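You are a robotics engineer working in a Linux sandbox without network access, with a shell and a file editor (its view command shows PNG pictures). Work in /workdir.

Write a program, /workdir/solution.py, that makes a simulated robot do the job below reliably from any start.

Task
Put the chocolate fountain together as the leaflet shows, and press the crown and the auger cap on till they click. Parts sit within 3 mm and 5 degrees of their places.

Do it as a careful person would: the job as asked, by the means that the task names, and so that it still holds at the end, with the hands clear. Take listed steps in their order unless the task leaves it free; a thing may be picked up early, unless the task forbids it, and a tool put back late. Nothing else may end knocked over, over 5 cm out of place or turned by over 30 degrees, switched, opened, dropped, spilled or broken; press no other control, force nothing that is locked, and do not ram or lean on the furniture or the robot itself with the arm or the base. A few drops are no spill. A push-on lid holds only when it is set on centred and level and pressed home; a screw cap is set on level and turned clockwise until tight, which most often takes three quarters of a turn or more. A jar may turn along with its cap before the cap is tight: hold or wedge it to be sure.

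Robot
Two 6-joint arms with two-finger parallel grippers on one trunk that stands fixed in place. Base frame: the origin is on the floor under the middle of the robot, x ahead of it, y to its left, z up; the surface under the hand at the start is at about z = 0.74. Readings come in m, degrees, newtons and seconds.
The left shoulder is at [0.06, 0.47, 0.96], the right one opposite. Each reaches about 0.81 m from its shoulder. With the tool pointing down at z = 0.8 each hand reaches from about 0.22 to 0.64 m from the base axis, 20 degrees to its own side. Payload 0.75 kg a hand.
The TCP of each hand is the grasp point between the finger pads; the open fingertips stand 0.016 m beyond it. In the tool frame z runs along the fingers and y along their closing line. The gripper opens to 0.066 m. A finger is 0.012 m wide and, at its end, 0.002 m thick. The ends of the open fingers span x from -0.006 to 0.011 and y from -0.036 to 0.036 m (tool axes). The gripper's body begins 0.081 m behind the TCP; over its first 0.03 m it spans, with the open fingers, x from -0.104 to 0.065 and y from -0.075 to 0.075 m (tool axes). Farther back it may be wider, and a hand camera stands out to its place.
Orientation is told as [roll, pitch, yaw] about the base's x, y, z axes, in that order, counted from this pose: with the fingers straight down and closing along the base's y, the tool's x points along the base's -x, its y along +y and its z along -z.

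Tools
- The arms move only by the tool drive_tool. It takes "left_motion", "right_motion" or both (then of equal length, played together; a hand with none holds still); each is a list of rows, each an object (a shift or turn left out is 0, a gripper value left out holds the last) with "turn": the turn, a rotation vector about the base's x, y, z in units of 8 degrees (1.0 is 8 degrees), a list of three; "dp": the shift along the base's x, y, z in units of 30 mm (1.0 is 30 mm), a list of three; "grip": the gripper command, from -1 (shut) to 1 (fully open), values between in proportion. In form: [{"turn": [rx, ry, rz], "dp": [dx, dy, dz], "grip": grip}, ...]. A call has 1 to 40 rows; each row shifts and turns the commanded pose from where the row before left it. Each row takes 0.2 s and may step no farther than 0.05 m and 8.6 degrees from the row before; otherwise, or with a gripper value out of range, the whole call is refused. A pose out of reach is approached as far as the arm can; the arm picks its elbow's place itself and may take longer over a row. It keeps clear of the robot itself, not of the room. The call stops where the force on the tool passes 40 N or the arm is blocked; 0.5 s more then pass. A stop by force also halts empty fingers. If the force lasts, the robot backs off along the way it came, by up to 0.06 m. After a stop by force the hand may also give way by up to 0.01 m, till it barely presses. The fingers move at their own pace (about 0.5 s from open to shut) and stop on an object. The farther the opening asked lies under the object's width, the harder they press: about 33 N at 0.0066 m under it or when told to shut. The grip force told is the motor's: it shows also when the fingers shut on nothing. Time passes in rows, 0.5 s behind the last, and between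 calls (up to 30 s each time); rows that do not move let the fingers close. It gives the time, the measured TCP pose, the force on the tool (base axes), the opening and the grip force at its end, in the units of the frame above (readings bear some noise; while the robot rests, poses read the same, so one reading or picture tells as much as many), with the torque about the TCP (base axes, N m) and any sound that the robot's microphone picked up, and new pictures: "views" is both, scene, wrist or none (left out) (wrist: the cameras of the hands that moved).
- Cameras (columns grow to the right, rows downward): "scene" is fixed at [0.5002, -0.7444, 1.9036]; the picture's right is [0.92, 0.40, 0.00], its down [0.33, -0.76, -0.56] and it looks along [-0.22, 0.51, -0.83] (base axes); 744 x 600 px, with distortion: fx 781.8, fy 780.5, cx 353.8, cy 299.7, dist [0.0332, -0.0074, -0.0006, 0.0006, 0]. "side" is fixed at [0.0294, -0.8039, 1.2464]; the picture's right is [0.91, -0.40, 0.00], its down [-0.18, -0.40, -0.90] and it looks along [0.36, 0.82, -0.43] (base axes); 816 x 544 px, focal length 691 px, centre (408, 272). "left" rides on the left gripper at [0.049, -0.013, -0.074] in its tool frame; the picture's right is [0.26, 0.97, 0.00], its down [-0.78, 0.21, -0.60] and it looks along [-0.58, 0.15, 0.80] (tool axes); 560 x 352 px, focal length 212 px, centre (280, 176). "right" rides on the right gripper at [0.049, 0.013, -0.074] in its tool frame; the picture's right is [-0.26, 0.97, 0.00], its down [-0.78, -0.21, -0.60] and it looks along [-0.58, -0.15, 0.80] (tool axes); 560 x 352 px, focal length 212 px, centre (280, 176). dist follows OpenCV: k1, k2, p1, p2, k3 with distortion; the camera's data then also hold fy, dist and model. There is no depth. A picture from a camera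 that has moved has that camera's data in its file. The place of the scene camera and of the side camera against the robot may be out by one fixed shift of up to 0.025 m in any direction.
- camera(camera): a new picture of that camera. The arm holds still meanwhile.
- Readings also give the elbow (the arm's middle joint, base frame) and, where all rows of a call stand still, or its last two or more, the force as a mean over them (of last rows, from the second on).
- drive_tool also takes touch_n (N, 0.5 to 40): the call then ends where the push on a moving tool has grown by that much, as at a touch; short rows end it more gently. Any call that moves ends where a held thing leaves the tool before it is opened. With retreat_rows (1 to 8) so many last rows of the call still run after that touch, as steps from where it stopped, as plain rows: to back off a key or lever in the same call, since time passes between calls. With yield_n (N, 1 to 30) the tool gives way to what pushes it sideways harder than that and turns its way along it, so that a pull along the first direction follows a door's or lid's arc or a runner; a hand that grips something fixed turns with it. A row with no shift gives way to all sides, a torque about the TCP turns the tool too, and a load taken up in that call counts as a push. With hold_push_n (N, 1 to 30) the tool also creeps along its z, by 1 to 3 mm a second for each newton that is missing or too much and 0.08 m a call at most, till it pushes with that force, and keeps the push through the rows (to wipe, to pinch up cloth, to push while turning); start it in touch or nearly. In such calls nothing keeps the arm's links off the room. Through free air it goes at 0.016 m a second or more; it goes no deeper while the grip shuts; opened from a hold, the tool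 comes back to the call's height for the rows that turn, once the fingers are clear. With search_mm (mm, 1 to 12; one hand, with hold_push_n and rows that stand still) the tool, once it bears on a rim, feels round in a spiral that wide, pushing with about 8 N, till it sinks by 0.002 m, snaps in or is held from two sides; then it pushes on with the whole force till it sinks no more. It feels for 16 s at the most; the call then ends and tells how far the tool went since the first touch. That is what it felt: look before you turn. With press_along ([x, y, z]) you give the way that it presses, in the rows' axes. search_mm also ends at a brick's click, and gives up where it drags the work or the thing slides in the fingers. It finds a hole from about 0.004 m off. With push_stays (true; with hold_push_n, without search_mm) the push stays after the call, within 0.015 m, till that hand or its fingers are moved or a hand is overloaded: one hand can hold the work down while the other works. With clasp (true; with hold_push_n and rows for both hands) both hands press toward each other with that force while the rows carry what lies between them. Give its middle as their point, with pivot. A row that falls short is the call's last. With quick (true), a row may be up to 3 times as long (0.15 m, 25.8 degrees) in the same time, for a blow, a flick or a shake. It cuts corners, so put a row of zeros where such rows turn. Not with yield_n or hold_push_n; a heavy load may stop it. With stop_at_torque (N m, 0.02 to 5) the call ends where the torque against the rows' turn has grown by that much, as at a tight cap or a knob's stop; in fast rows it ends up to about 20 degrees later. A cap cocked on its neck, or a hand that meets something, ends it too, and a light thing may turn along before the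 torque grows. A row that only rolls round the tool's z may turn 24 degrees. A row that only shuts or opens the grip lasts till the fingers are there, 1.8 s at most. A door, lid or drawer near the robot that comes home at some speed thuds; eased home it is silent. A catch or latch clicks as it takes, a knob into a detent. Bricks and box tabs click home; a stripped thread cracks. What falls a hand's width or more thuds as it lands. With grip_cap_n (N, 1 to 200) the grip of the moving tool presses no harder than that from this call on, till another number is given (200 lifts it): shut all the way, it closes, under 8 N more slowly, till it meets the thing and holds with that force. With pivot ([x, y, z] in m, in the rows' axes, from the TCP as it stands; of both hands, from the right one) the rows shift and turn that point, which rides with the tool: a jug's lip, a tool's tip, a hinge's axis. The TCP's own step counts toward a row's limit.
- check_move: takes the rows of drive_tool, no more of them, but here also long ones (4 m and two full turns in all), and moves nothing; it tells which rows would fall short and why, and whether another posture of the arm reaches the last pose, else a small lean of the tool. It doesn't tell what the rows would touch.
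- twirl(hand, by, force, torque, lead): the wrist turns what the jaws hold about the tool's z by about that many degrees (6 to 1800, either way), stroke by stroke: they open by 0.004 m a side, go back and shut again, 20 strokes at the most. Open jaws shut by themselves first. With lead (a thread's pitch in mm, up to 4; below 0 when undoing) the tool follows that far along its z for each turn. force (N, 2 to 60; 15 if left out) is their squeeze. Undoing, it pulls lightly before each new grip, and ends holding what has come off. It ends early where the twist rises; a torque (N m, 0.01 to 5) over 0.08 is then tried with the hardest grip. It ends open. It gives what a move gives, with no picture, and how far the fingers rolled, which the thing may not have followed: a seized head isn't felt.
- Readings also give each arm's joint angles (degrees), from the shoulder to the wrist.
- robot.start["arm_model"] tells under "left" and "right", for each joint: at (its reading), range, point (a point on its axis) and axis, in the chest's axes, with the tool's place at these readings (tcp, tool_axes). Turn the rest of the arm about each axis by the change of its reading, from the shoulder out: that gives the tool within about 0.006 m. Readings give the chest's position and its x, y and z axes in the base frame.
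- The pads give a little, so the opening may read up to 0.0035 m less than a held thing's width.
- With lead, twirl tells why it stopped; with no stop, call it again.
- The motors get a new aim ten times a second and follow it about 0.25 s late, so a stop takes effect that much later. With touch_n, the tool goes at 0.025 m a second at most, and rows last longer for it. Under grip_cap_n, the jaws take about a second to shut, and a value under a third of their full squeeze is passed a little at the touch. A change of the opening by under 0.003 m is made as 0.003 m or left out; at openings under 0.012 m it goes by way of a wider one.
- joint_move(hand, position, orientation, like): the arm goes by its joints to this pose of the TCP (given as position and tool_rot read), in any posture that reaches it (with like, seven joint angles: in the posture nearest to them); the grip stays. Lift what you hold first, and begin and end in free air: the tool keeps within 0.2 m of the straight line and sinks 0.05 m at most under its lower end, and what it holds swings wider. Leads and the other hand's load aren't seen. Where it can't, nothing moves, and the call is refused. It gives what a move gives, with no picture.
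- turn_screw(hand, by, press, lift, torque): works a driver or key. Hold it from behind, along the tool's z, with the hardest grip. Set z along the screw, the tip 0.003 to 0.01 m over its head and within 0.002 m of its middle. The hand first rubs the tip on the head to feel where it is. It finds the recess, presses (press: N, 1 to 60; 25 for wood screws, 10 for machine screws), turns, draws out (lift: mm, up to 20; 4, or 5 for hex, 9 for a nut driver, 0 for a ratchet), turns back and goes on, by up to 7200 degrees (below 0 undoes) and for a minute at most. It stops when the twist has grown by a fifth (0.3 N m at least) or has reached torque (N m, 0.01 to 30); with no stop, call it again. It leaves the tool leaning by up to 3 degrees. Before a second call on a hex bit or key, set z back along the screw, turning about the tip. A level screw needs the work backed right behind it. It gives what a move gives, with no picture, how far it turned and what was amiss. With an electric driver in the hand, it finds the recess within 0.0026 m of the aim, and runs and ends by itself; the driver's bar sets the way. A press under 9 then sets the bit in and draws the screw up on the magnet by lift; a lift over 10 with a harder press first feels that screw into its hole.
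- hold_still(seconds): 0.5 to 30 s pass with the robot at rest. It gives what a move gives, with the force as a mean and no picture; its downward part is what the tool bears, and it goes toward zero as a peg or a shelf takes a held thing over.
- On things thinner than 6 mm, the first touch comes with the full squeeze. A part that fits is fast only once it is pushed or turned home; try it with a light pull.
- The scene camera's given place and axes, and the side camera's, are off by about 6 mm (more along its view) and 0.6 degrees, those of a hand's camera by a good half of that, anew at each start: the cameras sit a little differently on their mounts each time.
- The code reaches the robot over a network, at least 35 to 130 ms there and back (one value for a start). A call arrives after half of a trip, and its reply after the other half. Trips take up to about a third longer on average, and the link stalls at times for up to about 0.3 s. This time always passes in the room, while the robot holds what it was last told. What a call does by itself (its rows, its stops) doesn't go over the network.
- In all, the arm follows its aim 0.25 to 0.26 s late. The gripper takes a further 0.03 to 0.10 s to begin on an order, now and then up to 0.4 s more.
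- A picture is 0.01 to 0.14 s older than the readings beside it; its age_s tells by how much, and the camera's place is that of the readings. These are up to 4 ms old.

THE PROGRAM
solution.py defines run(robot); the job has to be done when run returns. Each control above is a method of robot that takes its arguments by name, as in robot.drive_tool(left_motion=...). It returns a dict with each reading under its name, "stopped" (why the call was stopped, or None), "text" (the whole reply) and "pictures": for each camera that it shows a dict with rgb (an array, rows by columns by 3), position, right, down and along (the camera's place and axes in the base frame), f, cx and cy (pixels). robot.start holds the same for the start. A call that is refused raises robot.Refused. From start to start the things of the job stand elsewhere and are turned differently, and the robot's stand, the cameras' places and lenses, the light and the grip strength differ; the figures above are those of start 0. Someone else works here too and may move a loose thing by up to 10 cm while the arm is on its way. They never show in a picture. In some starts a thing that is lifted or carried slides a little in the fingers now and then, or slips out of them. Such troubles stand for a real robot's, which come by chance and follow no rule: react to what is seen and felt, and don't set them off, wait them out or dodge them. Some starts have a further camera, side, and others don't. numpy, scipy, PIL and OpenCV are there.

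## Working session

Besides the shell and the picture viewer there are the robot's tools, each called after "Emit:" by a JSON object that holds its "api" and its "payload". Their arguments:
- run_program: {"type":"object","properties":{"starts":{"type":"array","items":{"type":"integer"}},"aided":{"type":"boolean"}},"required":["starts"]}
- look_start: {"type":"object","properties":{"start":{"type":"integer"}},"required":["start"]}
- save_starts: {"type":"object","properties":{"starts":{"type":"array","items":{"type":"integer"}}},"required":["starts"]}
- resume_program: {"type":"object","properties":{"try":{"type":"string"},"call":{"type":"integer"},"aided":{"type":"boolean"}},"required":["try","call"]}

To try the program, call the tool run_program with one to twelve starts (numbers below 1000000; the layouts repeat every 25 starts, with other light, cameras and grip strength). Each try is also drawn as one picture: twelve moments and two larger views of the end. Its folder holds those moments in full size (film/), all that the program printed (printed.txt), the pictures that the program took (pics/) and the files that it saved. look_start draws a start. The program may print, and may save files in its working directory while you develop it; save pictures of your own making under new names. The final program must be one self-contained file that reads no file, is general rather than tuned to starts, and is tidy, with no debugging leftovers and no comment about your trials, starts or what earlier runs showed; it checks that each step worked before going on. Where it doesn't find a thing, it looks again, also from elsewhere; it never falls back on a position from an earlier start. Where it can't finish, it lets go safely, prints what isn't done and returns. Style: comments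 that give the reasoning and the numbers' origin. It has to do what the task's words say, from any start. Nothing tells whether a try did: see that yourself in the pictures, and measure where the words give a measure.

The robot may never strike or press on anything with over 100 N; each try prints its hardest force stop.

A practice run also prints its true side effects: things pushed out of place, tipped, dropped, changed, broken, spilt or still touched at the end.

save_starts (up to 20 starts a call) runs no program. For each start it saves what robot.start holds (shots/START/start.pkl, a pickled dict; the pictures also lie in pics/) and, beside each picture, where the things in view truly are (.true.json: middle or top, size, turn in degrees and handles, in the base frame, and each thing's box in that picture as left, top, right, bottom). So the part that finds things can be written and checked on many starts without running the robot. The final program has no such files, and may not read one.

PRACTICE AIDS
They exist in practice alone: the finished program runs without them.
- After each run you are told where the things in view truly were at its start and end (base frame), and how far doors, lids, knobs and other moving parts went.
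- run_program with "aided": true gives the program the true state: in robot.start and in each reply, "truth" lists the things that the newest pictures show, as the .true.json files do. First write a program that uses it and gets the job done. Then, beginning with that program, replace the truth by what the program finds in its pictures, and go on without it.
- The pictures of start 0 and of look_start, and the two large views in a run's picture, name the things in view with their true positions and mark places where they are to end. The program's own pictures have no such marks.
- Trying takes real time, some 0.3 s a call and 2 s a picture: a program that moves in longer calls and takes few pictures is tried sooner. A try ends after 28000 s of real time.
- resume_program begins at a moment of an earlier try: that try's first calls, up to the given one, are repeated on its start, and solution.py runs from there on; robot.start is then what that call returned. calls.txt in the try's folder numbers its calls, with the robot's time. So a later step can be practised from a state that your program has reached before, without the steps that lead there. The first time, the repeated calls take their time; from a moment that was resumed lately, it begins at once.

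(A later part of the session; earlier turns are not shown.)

```bash
cd /workdir && cat src/f_room.py src/g_plan.py
```

```text
# ---------------------------------------------------------------------------
# Room for the hands
# ---------------------------------------------------------------------------

def skin(corners, spacing):
    """Points on the surface of the convex solid with these corners (mm)."""
    corners, points = np.array(corners, float), {}
    for a, b, c in corners[ConvexHull(corners).simplices]:
        n = int(max(np.linalg.norm([a - b, b - c, c - a], axis=1)) / spacing) + 1
        for i, j in zip(*np.triu_indices(n + 1)):
            point = a + i / n * (b - a) + (n - j) / n * (c - a)
            points.setdefault(tuple(np.round(point / spacing)), point)
    return np.vstack([corners, list(points.values())]) * MM


def box(x, y, z):
    return [[a, b, c] for a in x for b in y for c in z]


FINGER_SKIN = np.vstack([skin(FINGER_BLADE, 8), skin(FINGER_KNUCKLE, 14)])
# The fingers' rail, the housings on either side of it, and the motors up to the wrist.
BODY_SKIN = np.vstack([skin(box((-30, 30), (-75, 75), (-81, -115)), 14),
                       skin(box((-104, -30), (-28, 28), (-96, -150)), 12),
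                       skin(box((30, 65), (-25, 25), (-81, -111)), 14),
                       skin(box((-40, 40), (-45, 45), (-115, -240)), 22)])
DISTANCES = {}


def distances(shape):
    """The distance from a part in mm, tabled by radius and by height from 100 mm under its foot."""
    if shape not in DISTANCES:
        free = np.ones((400, 200), np.uint8)
        cv2.fillPoly(free, [np.round(shape.rz / MM + [0, 100]).astype(np.int32)], 0)
        if isinstance(shape, Screw):
            free[100:100 + round(shape.high / MM), :round(shape.radius / MM) + 1] = 0
        DISTANCES[shape] = cv2.distanceTransform(free, cv2.DIST_L2, cv2.DIST_MASK_PRECISE)
    return DISTANCES[shape]


def distance(points, bodies):
    """The least distance of the points from these bodies; anything over 0.1 m counts as that."""
    least = 0.1
    for body in bodies:
        R, t = body.world()
        local = (points - t) @ R / MM
        radius, height = np.hypot(local[:, 0], local[:, 1]) + 0.5, local[:, 2] + 100.5
        near = (radius < 200) & (height >= 0) & (height < 400)
        if near.any():
            gap = distances(body.shape)[height[near].astype(int), radius[near].astype(int)].min() * MM
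            # A tall part that stands free falls at a touch, so it gets a wider berth.
            least = min(least, gap - 4 * MM * (body.parent is None and body.shape.height > 0.15))
    return least


def hull_points(body):
    """Points round a part, in its parent's frame."""
    turns = np.arange(12) * 30 * DEG
    heights = np.linspace(0, body.shape.height, 2 + int(body.shape.height / 0.02))
    ring = body.shape.radius * np.c_[np.cos(turns), np.sin(turns), 0 * turns]
    return (ring + heights[:, None, None] * UP).reshape(-1, 3) @ body.R.T + body.t


def sweep(arm, path, opening, load=None):
    """Points along a path of joint angles: on the fingertips and the load, the shanks, the body, in the forearm."""
    finger = FINGER_SKIN + [0, opening / 2, 0]
    finger = np.vstack([finger, finger * [1, -1, 1]])
    at_tip = finger[:, 2] > -8 * MM
    tips = np.vstack([finger[at_tip]] + ([hull_points(load)] if load else []))
    poses = [forward(arm.shoulder, q)[:2] for q in path]
    forearm = [np.linspace(arm.shoulder + rot_z(q[0]) @ rot_y(q[1]) @ UPPER_ARM, t - HAND * R[:, 2], 12)
               for q, (R, t) in zip(path, poses)]
    return [np.vstack([points @ R.T + t for R, t in poses])
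            for points in (tips, finger[~at_tip], BODY_SKIN)] + [np.vstack(forearm)]


class Room:
    """What stands on the table, and how far a hand stays from it."""

    LEAFLET_TOP, CLUTTER_TOP = TABLE + 0.27, TABLE + 0.19
    PLATFORM = 0.17, 0.835   # front edge and top of the plate that the arms stand on

    def __init__(self):
        self.base, self.mounted, self.loose, self.bare = standing("base", TABLE * UP), [], [], []
        # Leaflets stand behind the parts and other things beside them, so no more is taken
        # to be free than the parts themselves show: how far back and how far out, right and left.
        self.back, self.out = np.zeros(2), np.zeros(2)

    def widen(self, parts):
        """Count the table as free up to these parts and a finger's breadth behind them."""
        self.back = np.maximum(self.back, self.base.t[0] + self.base.shape.radius + 12 * MM)
        for body in parts:
            side = int(body.t[1] > 0)
            self.back[side] = max(self.back[side], body.t[0] + body.shape.radius + 18 * MM)
            self.out[side] = max(self.out[side], abs(body.t[1]))

    def take_off(self, body):
        """Count a part on the fountain as a loose one, so that it is fetched and fitted again."""
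        body.parent, body.R, body.t = None, *body.world()
        self.loose.append(body)

    def on_fountain(self, body):
        """Whether a loose part is up on the fountain rather than on the table."""
        return body.t[2] > self.base.t[2] + 0.03

    def count(self, name):
        """How many loose parts of this name there are."""
        return sum(body.name == name for body in self.loose)

    def fountain(self):
        return [self.base] + self.mounted

    def bodies(self):
        return self.fountain() + self.loose

    def bounds(self, points):
        """The least distance of the points from the leaflets, the things beside them and the platform."""
        x, y, z = points.T
        # The right leaflet leans away from the robot, the left one towards it.
        right = np.maximum((self.back[0] - x) * 0.85 + (z - TABLE) * 0.5, y - 0.02)
        left = np.maximum(self.back[1] - x, -0.02 - y)
        leaflets = np.maximum(np.minimum(left, right), z - self.LEAFLET_TOP)
        side = (y > 0).astype(int)
        clutter = np.max([self.back[side] - 0.05 - x, self.out[side] + 0.07 - abs(y), z - self.CLUTTER_TOP], axis=0)
        return min(leaflets.min(), clutter.min(), np.maximum(x - self.PLATFORM[0], z - self.PLATFORM[1]).min())

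    def clearance(self, arm, path, opening, load=None, held=None, touched=()):
        """The least gap round a hand and its load along a path of joint angles.

        The fingers may touch the body that they are to hold (`held`) and the
        table; their tips may also touch the bodies that are `touched`.
        """
        tips, shanks, body, forearm = sweep(arm, path, opening, load)
        others = [b for b in self.bodies() if b is not held]
        return min(distance(tips, [b for b in others if b not in touched]), distance(shanks, others),
                   distance(body, self.bodies()), distance(forearm, self.bodies()) - 0.04,
                   self.bounds(np.vstack([tips, shanks, body])), body[:, 2].min() - TABLE + 4 * MM)

    def route(self, arm, start, end, point, opening, load=None):
        """Joint angles from one (place, attitude) up, across and down to another, and their clearance up there."""
        best = None, -1
        lowest = max(start[0][2], end[0][2])
        for z in np.arange(lowest, max(lowest + MM, 1.15), 0.025):
            up, down = ascent(arm, *start, z, point), ascent(arm, *end, z, point)
            stops = up + down[::-1]
            legs = [arm.line(a, b, point) for a, b in zip(stops, stops[1:])]
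            if up and down and all(good for _, good in legs[1:]):
                clearance = self.clearance(arm, sum((path for path, _ in legs[1:-1]), []), opening, load)
                if clearance > best[1] + MM:
                    best = sum((path for path, _ in legs), []), clearance
            if best[1] > 25 * MM:
                break
        return best


def ascent(arm, place, attitude, z, point):
    """Stops from a pose up to a height and out of its yaw; the last stretch slants if the arm is too near or far."""
    ahead, away = attitude * [1, 1, 0], (place - arm.shoulder)[:2]
    # The wrist can be raised furthest about 0.33 m from the shoulder.
    easy = np.r_[arm.shoulder[:2] + unit(away) * (0.33 + HAND * np.sin(attitude[0])), z]
    tops = np.linspace(np.r_[place[:2], z], place, 2 + int((z - place[2]) / 0.02))
    for top, turned in [(top, top) for top in tops] + [(top, easy) for top in tops]:
        if arm.line((top, attitude), (turned, ahead), point)[1]:
            return [(place, attitude), (top, attitude), (turned, ahead)] + [(easy, ahead)] * int(turned[2] < z)
    return []


# ---------------------------------------------------------------------------
# The steps, and how each part is taken
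# ---------------------------------------------------------------------------

# The leaflet's order.  Heights of the part's foot over the table, in mm, from the parts' sizes: where it comes
# to rest, what it has to pass over, and where its bore meets its guide (the part of that step, else the base).
Step = namedtuple("Step", "name seat over mouth guide")
STEPS = [Step("bearing", 78, 102, 102, None), Step("auger", 86, 102, 102, None), Step("tower", 66, 264, 220, 1),
         Step("large tier", 106, 264, 234, 2), Step("spacer", 136, 264, 234, 2), Step("medium tier", 148, 264, 234, 2),
         Step("spacer", 178, 264, 234, 2), Step("small tier", 190, 264, 234, 2),
         Step("crown", 225.7, 264, 253, 1), Step("cap", 253, 264, 264, 1)]

# Where each part is gripped: its width there and the heights that suit (mm), and the hand's best tilt (degrees).
# The hand leans so that it passes beside the tower, and so that its camera sees the part's foot.
Hold = namedtuple("Hold", "width heights tilt")
HOLDS = {"bearing": Hold(27, [8.5], 30), "auger": Hold(27, [100, 120], 40), "tower": Hold(36, [90, 110], 45),
         "large tier": Hold(46, [26], 48), "medium tier": Hold(46, [26], 40), "small tier": Hold(46, [26], 40),
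         "spacer": Hold(46, [9], 40), "crown": Hold(52, [20], 35), "cap": Hold(18, [15], 35)}

# What is pressed home: at what height over its foot and with what opening (mm), with what part of the fingers,
# at what tilts.  The fingertips stand in the crown's cup on either side of the shaft.  The cap has so much play that
# it would tip under them and miss its catch, so the fingers' flat underside is laid on it.
Press = namedtuple("Press", "height opening point tilts")
PRESSES = {"crown": Press(14.1, 20, TIP, range(25, 71, 5)), "cap": Press(20, 4, FLANK, [80])}

# Gaps round the hand.  It comes within about 3 mm of where it is meant to go.
AMPLE, ENOUGH, LEAST = 12 * MM, 7 * MM, 3 * MM
HOVER = 45 * MM   # the hand looks again from this far before it closes in
YAWS = [0] + [side * yaw for yaw in range(15, 151, 15) for side in (1, -1)]


def open_for(name):
    """An opening that leaves 9 mm on either side of the part."""
    return min(WIDEST, (HOLDS[name].width + 18) * MM)


class Grasp:
    """A way to take a part, or to set it down: the arm, how high up the fingers close, and the hand's attitude."""

    def __init__(self, arm, body, height, attitude, awkward=0.0):
        self.arm, self.body, self.height, self.attitude, self.clearance = arm, body, height, attitude, -1
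        self.joints, self.within = backward(arm.shoulder, self.place(), attitude, PAD)
        self.axes = forward(arm.shoulder, self.joints)[0]
        # How much another grasp is to be preferred, counted in degrees of tilt from the best one.  The part
        # may hang aslant; and the farther the arm is stretched, the more it sags unknown to its readings.
        tilt, roll, _ = upright(self.axes.T @ body.R[:, 2])
        turned = abs(tilt - HOLDS[body.name].tilt * DEG) + 2 * abs(roll) + 0.3 * abs(attitude[2])
        self.awkward = (awkward + turned / DEG + 20 * straight([self.joints], 10 * DEG)
                        + max(0, np.linalg.norm(body.t - arm.shoulder) - 0.65) / (5 * MM))

    def place(self):
        return self.body.t + self.height * self.body.R[:, 2]

    def hover(self):
        return self.place() - HOVER * self.axes[:, 2]

    def try_out(self, room, beat):
        """Find the least gap while the hand comes down, closes in and goes up, unless it can't beat a given one."""
        def gap(path):   # on the fountain the fingers have to make do with any gap at all
            slack = LEAST * room.on_fountain(self.body)
            return room.clearance(self.arm, path, open_for(self.body.name), held=self.body) + slack

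        if self.within and gap([self.joints]) > beat:
            place, hover, turned, ahead = self.place(), self.hover(), self.attitude, self.attitude * [1, 1, 0]
            over, top = (np.r_[low[:2], max(1.03, place[2])] for low in (hover, place))
            stops = [(over, ahead), (over, turned), (hover, turned), (place, turned), (top, turned), (top, ahead)]
            legs = [self.arm.line(a, b, PAD, 0.03) for a, b in zip(stops, stops[1:])]
            if all(good for _, good in legs):
                self.clearance = gap(sum((path for path, _ in legs), []))


def best_grasp(room, bodies, holds):
    """The handiest grasp with ample room, else the roomiest, else None.

    `holds` lists (arm, height, tilt, how awkward that is later on).
    """
    grasps = [Grasp(arm, body, height, np.array([tilt, 0, yaw * DEG]), awkward)
              for body in bodies for arm, height, tilt, awkward in holds for yaw in YAWS]
    best = None
    for grasp in sorted(grasps, key=lambda g: g.awkward):
        beat = max(gap_of(best) + MM, LEAST)
        grasp.try_out(room, beat)
        if grasp.clearance > beat:
            best = grasp
        if gap_of(best) >= AMPLE:
            break
    return best


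def gap_of(grasp):
    """The room round a grasp; there is none without one."""
    return grasp.clearance if grasp else 0.0


def lowering(room, arm, step, attitude, point, height=0):
    """How a hand would lower a part that it holds with this point, so many mm above the part's foot.

    Gives its joint angles down to the mouth and on to the seat, whether the
    arm can follow them, and the least gap, also when the fingers let go.
    """
    top, mouth, seat = ((room.base.t + (z + height) * MM * UP, attitude)
                        for z in (step.over + 18, step.mouth - 10, step.seat))
    (upper, good), (lower, also_good) = arm.line(top, mouth, point, 0.03), arm.line(mouth, seat, point, 0.03)
    gap = min(room.clearance(arm, upper + lower, HOLDS[step.name].width * MM, touched=room.fountain()),
              room.clearance(arm, lower[-1:], open_for(step.name), touched=room.fountain()))
    # The arm must still reach if the part pivots a little and needs steeper fingers to be upright.
    steeper = backward(arm.shoulder, top[0], attitude - [6 * DEG, 0, 0], point)[1]
    return upper, lower, good and also_good and steeper, gap


def grasp_for(room, arms, step):
    """The best grasp with which this step's part can be taken, and also lowered onto its seat and let go."""
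    hold, holds = HOLDS[step.name], []
    for arm, height, tilt in product(arms, hold.heights, np.radians(range(hold.tilt - 25, hold.tilt + 26, 5))):
        upper, lower, good, gap = lowering(room, arm, step, np.array([tilt, 0, 0]), PAD, height)
        if good and gap > ENOUGH:
            # The fine moves at the mouth suffer most from a straight wrist.
            holds.append((arm, height * MM, tilt, 30 * straight(upper[-1:], 14 * DEG) + 12 * straight(lower, 9 * DEG)))
    bodies = [body for body in room.loose if body.name == step.name]
    return best_grasp(room, [body for body in bodies if room.on_fountain(body)] or bodies, holds)


def free_spots(room, body):
    """Bare places among the parts where there is most room for this one."""
    def gap(spot):
        moved = standing(body.name, spot)
        return min([0.07, room.bounds(hull_points(moved)) + 0.02]
                   + [apart(moved, other) - other.shape.height / 8 for other in room.bodies() if other is not body])

    spots = [spot for spot in room.bare if abs(spot[1]) <= room.out[int(spot[1] > 0)]
             and spot[0] > room.PLATFORM[0] + 0.07 and np.linalg.norm(spot - body.t) > 0.03 and gap(spot) > 0.025]
    chosen = []
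    for spot in sorted(spots, key=lambda spot: 0.05 * np.linalg.norm(spot - body.t) - gap(spot)):
        if all(np.linalg.norm(spot - other) > 0.035 for other in chosen):
            chosen.append(spot)
    return chosen[:12]


def way_out(room, arms, step, beat):
    """Two grasps that move the step's part, or one that is in its way, so that the step has more room; or None."""
    wanted, best = [body for body in room.loose if body.name == step.name], None
    for body in sorted(room.loose, key=lambda body: min(apart(body, other) for other in wanted))[:4]:
        hold, start = HOLDS[body.name], body.t
        own = next(later for later in STEPS[len(room.mounted):] if later.name == body.name)
        take = best_grasp(room, [body], [(arm, height * MM, tilt * DEG, 0) for arm in arms for height in hold.heights
                                         for tilt in range(0, hold.tilt + 16, 10)])
        for spot in free_spots(room, body) if gap_of(take) > beat else []:
            body.t = spot
            put = best_grasp(room, [body], [(take.arm, take.height, take.attitude[0], 0)])
            gap = min(take.clearance, gap_of(put), AMPLE)
            for later in {step, own}:
                if gap > beat:
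                    gap = min(gap, gap_of(grasp_for(room, arms, later)))
            body.t = start
            if gap > beat:
                put.body = standing(body.name, spot)
                beat, best = gap, (take, put)
            if beat >= min(AMPLE, take.clearance):
                break
        if beat >= AMPLE:
            break
    return best
```

```bash
cd /workdir && cat src/e_see.py; cat dev/rec.py dev/n.sh
```

```text
# ---------------------------------------------------------------------------
# Finding the parts on the table
# ---------------------------------------------------------------------------

TABLE = 0.74
WOOD, PLAIN, DARK, RED, BLUE = range(5)

# What is seen round a standing part: (colour, radius, height) of some rings, in mm.
MARKS = {
    "base": [(PLAIN, 40, 70), (PLAIN, 72, 85), (RED, 45, 30)],
    "bearing": [(BLUE, 9, 8), (WOOD, 22, 0)],
    "auger": [(PLAIN, 5, 12), (PLAIN, 5, 45), (WOOD, 22, 0), (WOOD, 30, 0), (WOOD, 40, 0), (WOOD, 25, 30)],
    "tower": [(DARK, 8, 168), (PLAIN, 20, 40), (WOOD, 36, 0)],
    "large tier": [(PLAIN, 28, 15), (PLAIN, 45, 15), (WOOD, 66, 0)],
    "medium tier": [(PLAIN, 28, 15), (PLAIN, 37, 15), (WOOD, 56, 0)],
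    "small tier": [(PLAIN, 21, 30), (PLAIN, 28, 15), (WOOD, 46, 0)],
    "spacer": [(DARK, 21, 8), (WOOD, 5, 0), (WOOD, 33, 0)],
    "crown": [(RED, 12, 15), (RED, 22, 15), (WOOD, 40, 0)],
    "cap": [(DARK, 3, 8), (DARK, 3, 15), (WOOD, 20, 0)],
}


def ramp(value, low, high):
    """0 up to `low`, 1 from `high` on."""
    return np.clip((value - low) / (high - low), 0, 1)


def tints(view):
    """Logarithms of each pixel's red/green and green/blue ratios, which hardly change with the light, and its level."""
    red, green, blue = np.moveaxis(np.log(cv2.GaussianBlur(view.rgb, (0, 0), 0.7) + 0.04), -1, 0)
    return np.dstack([red - green, green - blue, (red + green + blue) / 3])


def wood_tints(views):
    """How the table looks through one camera, with its colour cast."""
    points, seen = [0.38, -0.05, TABLE] + lattice(([1, 0, 0], 0.12, 0.01), ([0, 1, 0], 0.35, 0.01)), []
    for view in views:
        pixels = view.project(points)
        seen.append(view.sample(pixels, tints(view))[view.inside(pixels) & view.clear(points)])
    seen = np.vstack(seen)
    # Most of what hides the wood is greyer than it, and a little is redder.
    by_warmth = seen[np.argsort(seen[:, 0] + seen[:, 1])]
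    return np.median(by_warmth[len(seen) // 2:len(seen) * 4 // 5], axis=0)


def colours(view, wood):
    """For each pixel how much it looks like each colour, and last whether the fingers leave it free."""
    warm, pale, level = np.moveaxis(tints(view) - wood, -1, 0)
    other, dark = ramp(np.hypot(warm, pale), 0.1, 0.24), ramp(-level, 0.35, 0.8)
    red, blue = ramp(warm - pale, 0.35, 0.7), ramp(-warm - pale, 0.8, 1.2)
    grey = np.maximum(other, dark) * (1 - red) * (1 - blue)
    columns, rows = np.meshgrid(*[np.arange(2, n, 4) for n in view.size])
    R, eye = view.frame.world()
    rays = np.c_[(np.c_[columns.ravel(), rows.ravel()] - view.centre) / view.focal, np.ones(rows.size)]
    free = cv2.erode(view.clear(eye + rays @ R.T).reshape(rows.shape).astype(np.float32), None)
    # Black plastic shines and steel mirrors dark things, so each grey counts for the other in part.
    return np.dstack([(1 - other) * (1 - dark), grey * (1 - 0.6 * dark), grey * (0.4 + 0.6 * dark), red, blue,
                      cv2.resize(free, tuple(view.size))]).astype(np.float32)


class Chart:
    """Top-down maps of the colours that the views see at some heights over a stretch of the table."""

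    CELL = 2.5 * MM

    def __init__(self, views, low, high):
        self.views, self.layers = views, {}
        wood = {arm: wood_tints([view for view in views if view.arm is arm]) for arm in {view.arm for view in views}}
        self.colours = [colours(view, wood[view.arm]) for view in views]
        self.grid = np.stack(np.meshgrid(*[np.arange(a, b, self.CELL) for a, b in zip(low, high)], indexing="ij"), -1)

    def layer(self, height):
        if height not in self.layers:
            points = np.dstack([self.grid, np.full(self.grid.shape[:2], TABLE + height * MM)])
            total, weights = 0, 1e-2
            for view, image in zip(self.views, self.colours):
                pixels, way = view.project(points), points - view.frame.world()[1]
                seen = view.sample(pixels, image[..., :3]), view.sample(pixels, image[..., 3:])
                # Near and steep views show the most and are hidden the least.
                weight = seen[1][..., 2] * view.inside(pixels) * way[..., 2] ** 2 / (way ** 2).sum(-1) ** 2
                total, weights = total + weight[..., None] * np.dstack(seen), weights + weight
            self.layers[height] = (total / weights[..., None]).astype(np.float32)
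        return self.layers[height]

    def bare(self, radius):
        """Places 20 mm apart where there is nothing but wood within this radius."""
        size = 2 * int(radius / self.CELL) + 1
        wood = cv2.erode(cv2.blur(self.layer(0)[..., WOOD], (5, 5)), np.ones((size, size), np.uint8))
        return [np.r_[place, TABLE] for place in self.grid[::8, ::8][wood[::8, ::8] > 0.5]]

    def candidates(self, name, count, taken=()):
        """The places, clear of the bodies `taken`, whose colours suit the part best."""
        score = np.ones(self.grid.shape[:2])
        for body in taken:
            away = np.linalg.norm(self.grid - body.world()[1][:2], axis=-1)
            score *= away > body.shape.radius + 0.5 * SHAPES[name].radius
        for colour, radius, height in MARKS[name]:
            steps = np.arange(-int(radius * MM / self.CELL) - 2, int(radius * MM / self.CELL) + 3)
            ring = np.exp(-(np.hypot(*np.meshgrid(steps, steps)) - radius * MM / self.CELL) ** 2)
            score = score * np.maximum(cv2.filter2D(self.layer(height)[..., colour], -1, ring / ring.sum()), 0)
        score = score ** (1 / len(MARKS[name]))
        found = []
        while len(found) < count and score.max() > 0.1:
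            place = self.grid.reshape(-1, 2)[score.argmax()]
            found.append(np.r_[place, TABLE])
            score = score * (np.linalg.norm(self.grid - place, axis=-1) > 1.2 * SHAPES[name].radius + 5 * MM)
        return found


def leeway(body, aside, up, lean):
    """Take a part's pose as the expected one, from which a fit may shift and lean it by about this much."""
    body.expect([aside, aside, up, lean, lean, body.shape.SPIN])


def on_table(body):
    """Let a fit slide the part, but neither lift nor lean it."""
    leeway(body, 5 * MM, 0.02 * MM, 0.01 * DEG)


def standing(name, place):
    """A frame for a part that stands upright at this place."""
    body = Frame(t=place, shape=SHAPES[name])
    body.name = name
    return body


def facing(views, body, count):
    """The views that show a body largest."""
    def worth(view):
        points = body.t + np.outer([0.1, 0.5, 0.9], UP * body.shape.height)
        share = (view.inside(view.project(points)) & view.clear(points)).mean()
        return share / np.linalg.norm(points[1] - view.frame.world()[1]) ** 2
    return sorted((view for view in views if worth(view) > 0), key=worth, reverse=True)[:count]


def align(views, body, others, shifts, blur=1.2):
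    """Shift a body, and turn it if it is the auger, to where its edges fit best.  Gives how well."""
    start, tried = body.R, []
    for turn in np.arange(0, 360, 60 if isinstance(body.shape, Screw) else 360) * DEG:
        body.R = start @ rot_z(turn)
        tried.append((*best_shift(views, body, others, shifts, blur), body.R))
    shift, score, body.R = max(tried, key=lambda t: t[1])
    body.t = body.t + shift
    return score


def sighting(views, name, place, others, within):
    """A part standing near this place, fitted to the views.  Its `merit` is the share of its edges that they show."""
    body = standing(name, place)
    views = facing(views, body, 5)
    align(views, body, others, across(within, max(1.5 * MM, within / 10)))
    on_table(body)
    found, share = Fit(views, [body], others, (3, 2, 1.5)).support()
    body.merit = share * found / (found + 6)   # a few points may match by chance
    return body


def find_again(view, body, others):
    """Fit a part to one close picture, from a hand whose height too may be off.  Gives the match's merit.

    The part's size in the picture tells its distance, for its outline is known to 0.15 mm.
    """
    R, t, tried = body.R, body.t, []
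    searches = lattice((view.frame.world()[0][:, 0], 10 * MM, MM)), across(7 * MM, MM), across(21 * MM, 1.5 * MM)
    for rise, shifts in product((0, -6 * MM, 6 * MM), searches):
        body.R, body.t = R, t + rise * UP
        align([view], body, others, shifts, blur=2.0)
        leeway(body, 8 * MM, 3.5 * MM, 1.5 * DEG + 0.1 * np.hypot(*R[:2, 2]))
        body.t0[2] = t[2]
        fit = Fit([view], [body], others, size_doubt=0.15 * MM / body.shape.bound)
        # The farther from where the part was, the likelier a chance match.
        tried.append((fit.support()[1] - 6 * np.linalg.norm(body.t - t), body.R, body.t))
    merit, body.R, body.t = max(tried, key=lambda t: t[0])
    return merit


def apart(a, b):
    """The gap between two parts on the table."""
    return np.linalg.norm((a.world()[1] - b.world()[1])[:2]) - a.shape.radius - b.shape.radius


class Calibration(Fit):
    """A fit in which the hands' poses err as the joints' offsets do: one step of a Kalman filter.

    `scatter` is how far each view's pose may be off beyond that (shift, turn).
    """

    def __init__(self, views, base, bodies, blocks, reaches, scatter):
        self.rig = views[0].arm.rig
        self.H = np.zeros((6 * len(views) + 6, 15))
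        self.H[-6:-3, 12:] = np.eye(3)
        for i, view in enumerate(views):
            j = 6 * self.rig.arms.index(view.arm)
            view.tool.R0, view.tool.t0, J = forward(view.arm.shoulder, view.read + view.arm.offset)
            self.H[6 * i:6 * i + 6, j:j + 6] = J
        noise = np.r_[np.tile(np.repeat(scatter, 3), len(views)), [0.01 * MM] * 3, [0.01 * DEG] * 3]
        self.expected = self.H @ self.rig.doubt @ self.H.T + np.diag(noise ** 2)
        super().__init__(views, bodies, blocks, reaches, ([view.tool for view in views] + [base], self.expected))

    def accept(self):
        """Take over what the fit has shown of the offsets and the base."""
        n = len(self.expected)
        gain = self.rig.doubt @ self.H.T @ np.linalg.inv(self.expected)
        change = gain @ np.concatenate([frame.offset() for frame in self.free[:n // 6]])
        self.rig.doubt = self.rig.doubt - gain @ (self.expected - self.cov[:n, :n]) @ gain.T
        for arm, more in zip(self.rig.arms, change[:12].reshape(2, 6)):
            arm.recalibrate(arm.offset + more)
        self.free[n // 6 - 1].expect(None)


FAR_VIEWS, NEAR_VIEWS = (0.7 * MM, 0.25 * DEG), (0.12 * MM, 0.06 * DEG)
WORK_AREA = (0.15, -0.62), (0.66, 0.56)   # as far as the hands can work
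CLEAR = 0.53   # a true part shows over half of its edges, a look-alike among the other things less than half


def find_base(views, base, mounted, guesses, doubt):
    """Put the base where the views show it, and shift them, by up to `doubt` (rad), till they agree on it."""
    tried = []
    for base.t in guesses + Chart(views, *WORK_AREA).candidates("base", 10):
        tried.append((align(facing(views, base, 8), base, mounted, across(24 * MM, 4 * MM), blur=3.0), base.t))
    if not tried:
        return False
    base.t = max(tried, key=lambda t: t[0])[1]
    on_table(base)
    for view in facing(views, base, len(views)):
        R = view.frame.world()[0]
        shifts = np.linalg.norm(base.t - view.tool.t) * lattice((R[:, 0], doubt, 0.006), (R[:, 1], doubt, 0.006))
        shift, score = best_shift([view], base, mounted, shifts)
        view.tool.t = view.tool.t - shift * (score > 0.27)
    return Calibration(views, base, [base] + mounted, [], (6, 5, 4, 3, 2, 2), FAR_VIEWS).support()[1] > 0.3


def find_parts(views, names, known, least, thorough=False):
    """The named parts as far as the views show them with this merit; no two get the same place.

    The places whose colours suit best are tried first.  Colours can mislead,
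    so a thorough search goes on to try the whole table, in squares of 50 mm.
    """
    chart, wanted, seen, found = Chart(views, *WORK_AREA), list(names), [], []

    def take(needed):
        for body in sorted(seen, key=lambda body: -body.merit):
            if body.name in wanted and body.merit > needed and all(apart(body, b) > -8 * MM for b in found + known):
                wanted.remove(body.name)
                found.append(body)

    for count in (3, 15):
        seen += [sighting(views, name, place, known + found, 5 * MM + 0.2 * SHAPES[name].radius)
                 for name in SHAPES if name in wanted for place in chart.candidates(name, count, known + found)]
        take(CLEAR)
    if thorough:
        seen += [sighting(views, name, np.r_[place, TABLE], known + found, 25 * MM)
                 for name in SHAPES if name in wanted for place in chart.grid[10::20, 10::20].reshape(-1, 2)]
    take(least)
    return found




# ---- development only ----
import pickle as _pk, time as _time, traceback as _tb, os as _os, sys as _sys
RESUME = None
_G = globals()
def _ids():
    d = {'shape:' + k: v for k, v in SHAPES.items()}
    d.update({'finger:%d%d' % (s, i): FINGER_BLOCKS[s][i] for s in (-1, 1) for i in (0, 1)})
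    d.update({'class:' + k: v for k, v in _G.items() if isinstance(v, type) and v.__module__ == Frame.__module__})
    return d
def save_state(job, path):
    ids = {id(v): k for k, v in _ids().items()}; ids[id(job.rig.robot)] = 'robot'
    class P(_pk.Pickler):
        def persistent_id(s, o): return ids.get(id(o)) or ('none' if isinstance(o, (View, Fit)) else None)
        def reducer_override(s, o):
            if id(type(o)) in ids: return (object.__new__, (type(o),), o.__dict__) if hasattr(o, '__dict__') and not isinstance(o, tuple) else (type(o), tuple(o))
            return NotImplemented
    pics = job.rig.reading.pop('pictures', None)
    with open(path, 'wb') as f: P(f).dump(job)
    job.rig.reading['pictures'] = pics
def load_state(path, robot):
    ids = _ids(); ids['robot'] = robot; ids['none'] = None
    class U(_pk.Unpickler):
        def persistent_load(s, k): return ids[k]
    with open(path, 'rb') as f: return U(f).load()
def checkpoint(job):
    r = job.rig.robot
    if isinstance(r, Rec):
        n = len(r.log) - 1 + r.first; save_state(job, 'state_%d.pkl' % n)
class Rec:
    def __init__(s, robot):
        s.r = robot; s.start = robot.start; s.Refused = robot.Refused; s.log = [('start', {}, s.pack(robot.start))]; s.first = 0
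    def pack(s, r):
        r = dict(r)
        if r.get('pictures'): r['pictures'] = {k: dict(p, rgb=cv2.imencode('.png', np.asarray(p['rgb']))[1]) for k, p in r['pictures'].items()}
        return r
    def __getattr__(s, n):
        def f(**k):
            r = getattr(s.r, n)(**k); s.log.append((n, k, s.pack(r))); return r
        return f
    def save(s): _pk.dump(s.log, open('log.pkl', 'wb'))
_main = run
def run(robot):
    r = Rec(robot)
    try:
        if RESUME:
            r.first = RESUME[1]; load_state('/workdir/runs/%s/state_%d.pkl' % RESUME, r).work()
        else: _main(r)
    except (Exception, SystemExit): _tb.print_exc()
    finally: r.save()

# ---- notes ----
_NAME={'fountain base':'base','auger bearing':'bearing','fountain auger':'auger','fountain tower':'tower','tier spacer':'spacer','fountain crown':'crown','auger cap':'cap'}
_notes=[None]; _last={}
def note(*a,end='\n'):
    if _notes[0] is None: _notes[0]=open(_os.environ.get('NOTES','notes.txt'),'w')
    print(*a,file=_notes[0],flush=True,end=end)
def mm(v): return np.round(np.asarray(v)*1e3,1).tolist()
def lean(R): return np.round(R[:2,2]/DEG,1).tolist()
def sup(f,bodies=None,view=None):
    M=[m for m in f.matches if m['body'] in (bodies or f.bodies) and view in (None,m['view'])]
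    n=sum(len(m['rest']) for m in M); return '%.2f/%d'%(sum((m['clear']*np.exp(-(m['rest']/.8)**2)).sum() for m in M)/max(n,1),n)
def _true(job,name): return [t for t in job.rig.reading.get('truth',[]) if _NAME.get(t['name'],t['name'])==name]
def _rel(job,name,near):
    T=_true(job,name); B=_true(job,'base')
    if B: _last['base']=B[0]['centre']
    if not T or 'base' not in _last: return ''
    t=min(T,key=lambda t:np.linalg.norm(np.subtract(t['centre'],near)))
    return 'true %s tilt %s'%(mm(np.subtract(t['centre'],_last['base'])+[0,0,.051-SHAPES[name].height/2]),t.get('tilt'))
def _wrap(cls,name,before=None,after=None):
    f=getattr(cls,name)
    def g(s,*a,**k):
        c=before(s,*a,**k) if before else None
        r=f(s,*a,**k)
        if after: after(s,c,r,*a,**k)
        return r
    setattr(cls,name,g)
def _calls(job): r=job.rig.robot; return len(r.log)-1+r.first if isinstance(r,Rec) else r.i+r.first
_wrap(Fit,'__init__',None,lambda s,c,r,*a,**k:_last.__setitem__('fit',s))
_wrap(Job,'advance',lambda s:(checkpoint(s),note('== [call %d] t=%.0f'%(_calls(s),s.rig.reading['time_s']),STEPS[s.done].name)))
_wrap(Job,'press',lambda s,step:(checkpoint(s),note('-- press [call %d]'%_calls(s))))
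_wrap(Job,'recover',lambda s:(note('-- recover [call %d]'%_calls(s))))
_wrap(Job,'locate',None,lambda s,c,r,views,names,**k:note('  locate',r,len(views),'views',sup(_last['fit']),'base',mm(s.room.base.t),[(b.name[:3],round(float(getattr(b,'merit',0)),2)) for b in s.room.loose],'offsets',np.round([a.offset/DEG for a in s.arms],1).tolist()))
_wrap(Job,'pick',lambda s,g:(note('  pick',g.body.name,g.arm.name,mm(g.height),np.degrees(g.attitude).round().tolist(),'room',mm(g.clearance),'at',mm(g.body.t)),_last.__setitem__('pick',(g.body,g.body.t))))
_wrap(Job,'set_down',lambda s,g:note('  set down at',mm(g.body.t)))
def _settle_before(s,target,att,point,within,*a,**k):
    p=_last.pop('pick',None)
    if p: note('  hover moved',mm(p[0].t-p[1]),sup(_last['fit']))
    return len(s.rig.robot.log) if isinstance(s.rig.robot,Rec) else 0
_wrap(Arm,'settle',_settle_before,lambda s,c,r,target,att,point,*a,**k:note('    settle z %.0f x%d'%((target[2]-TABLE)*1e3,len(s.rig.robot.log)-c if c else 0),mm(s.where(point)-target)))
def _move_after(s,c,r,target,attitude=None,point=TCP,step=0,**k):
    if k.get('free') is False: note('    down z %.0f'%((target[2]-TABLE)*1e3),mm(s.where(point)-target),'F',s.rig.reading[s.name+'_force'])
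_wrap(Arm,'move',None,_move_after)
_wrap(Job,'see_held',lambda s,*a:(s.held.R,s.held.t),lambda s,c,r,view,*a:note('  in hand',mm(s.held.t-c[1]),'turn',np.round(rotvec(s.held.R@c[0].T)/DEG,1).tolist(),'%.2f'%r,'w',mm(s.arm.opening())))
def _obs_after(s,c,f,views,more=()):
    txt=''
    for b in more:
        R,t=b.world(); txt+=' %s %s %s '%(mm(t-s.room.base.t),lean(R),_rel(s,b.name,t+b.shape.middle))+' '.join(sup(f,[b],v) for v in views)
    note('  see',txt,'| fountain',*[sup(f,s.room.fountain(),v) for v in views],'inn',*[mm(v.tool.offset()[:3]) for v in views])
_wrap(Job,'observe',None,_obs_after)
_wrap(Job,'inspect',lambda s,*a:note('  released'))
_wrap(Job,'find_on_guide',None,lambda s,c,r,step,b,v:note('  on guide %.2f'%r,mm(b.t-s.room.base.t),lean(b.R)))
_wrap(Job,'thread',lambda s,step:note('    lowering gap',mm(lowering(s.room,s.arm,step,s.level(),s.held.t)[3]),np.degrees(s.level()).round().tolist()))
def _push_before(s,point,most): _last['push']=(s.where(point),s.joints(),point,np.array(s.rig.reading[s.name+'_force']))
_wrap(Arm,'push',_push_before,lambda s,*a:_last.pop('push',None))
def _drive_after(s,c,r,*a,**k):
    if 'push' in _last:
        p,q,point,F=_last['push']; o=unit((p-s.shoulder)*[1,1,0]); B=np.c_[o,np.cross(UP,o),UP]
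        note('    push',mm((s.where(point)-p)@B),'dq',np.round((s.joints()-q)/DEG,1).tolist(),'F',np.round(np.array(s.rig.reading[s.name+'_force'])@B).tolist(),s.rig.clicked)
_wrap(Arm,'drive',None,_drive_after)
def _call_after(s,c,r,tool,**k):
    if r.get('stopped') or r.get('heard'): note('  !!',tool,r.get('stopped'),r.get('heard'))
_wrap(Rig,'call',None,_call_after)
_ti=Trouble.__init__
def _trouble(s,m): _ti(s,m); _last.pop('push',None); _last.pop('pick',None); note('  TROUBLE',m,sup(_last['fit']) if 'fit' in _last else '')
Trouble.__init__=_trouble
_route=Room.route
def _r(s,*a,**k):
    r=_route(s,*a,**k)
    if r[1]<.015: note('    tight route',mm(r[1]))
    return r
Room.route=_r


for _n in ('dip','hook'): _wrap(Job,_n,None,lambda s,c,r,step,*a:note('  DIP',step.name,s.arm.name,np.round(a,1).tolist(),'%.1f'%(s.foot()-step.mouth)))
#!/bin/sh
# n.sh run [from-pattern]: compact notes
grep -v "in hand" /workdir/runs/$1/notes.txt | sed -e 's/| fountain.*//' -e 's/stopped in row.*limit/FORCE/' -e 's/(the readings.*//' | cut -c1-150 | sed -n "/${2:-.}/,\$p"
```

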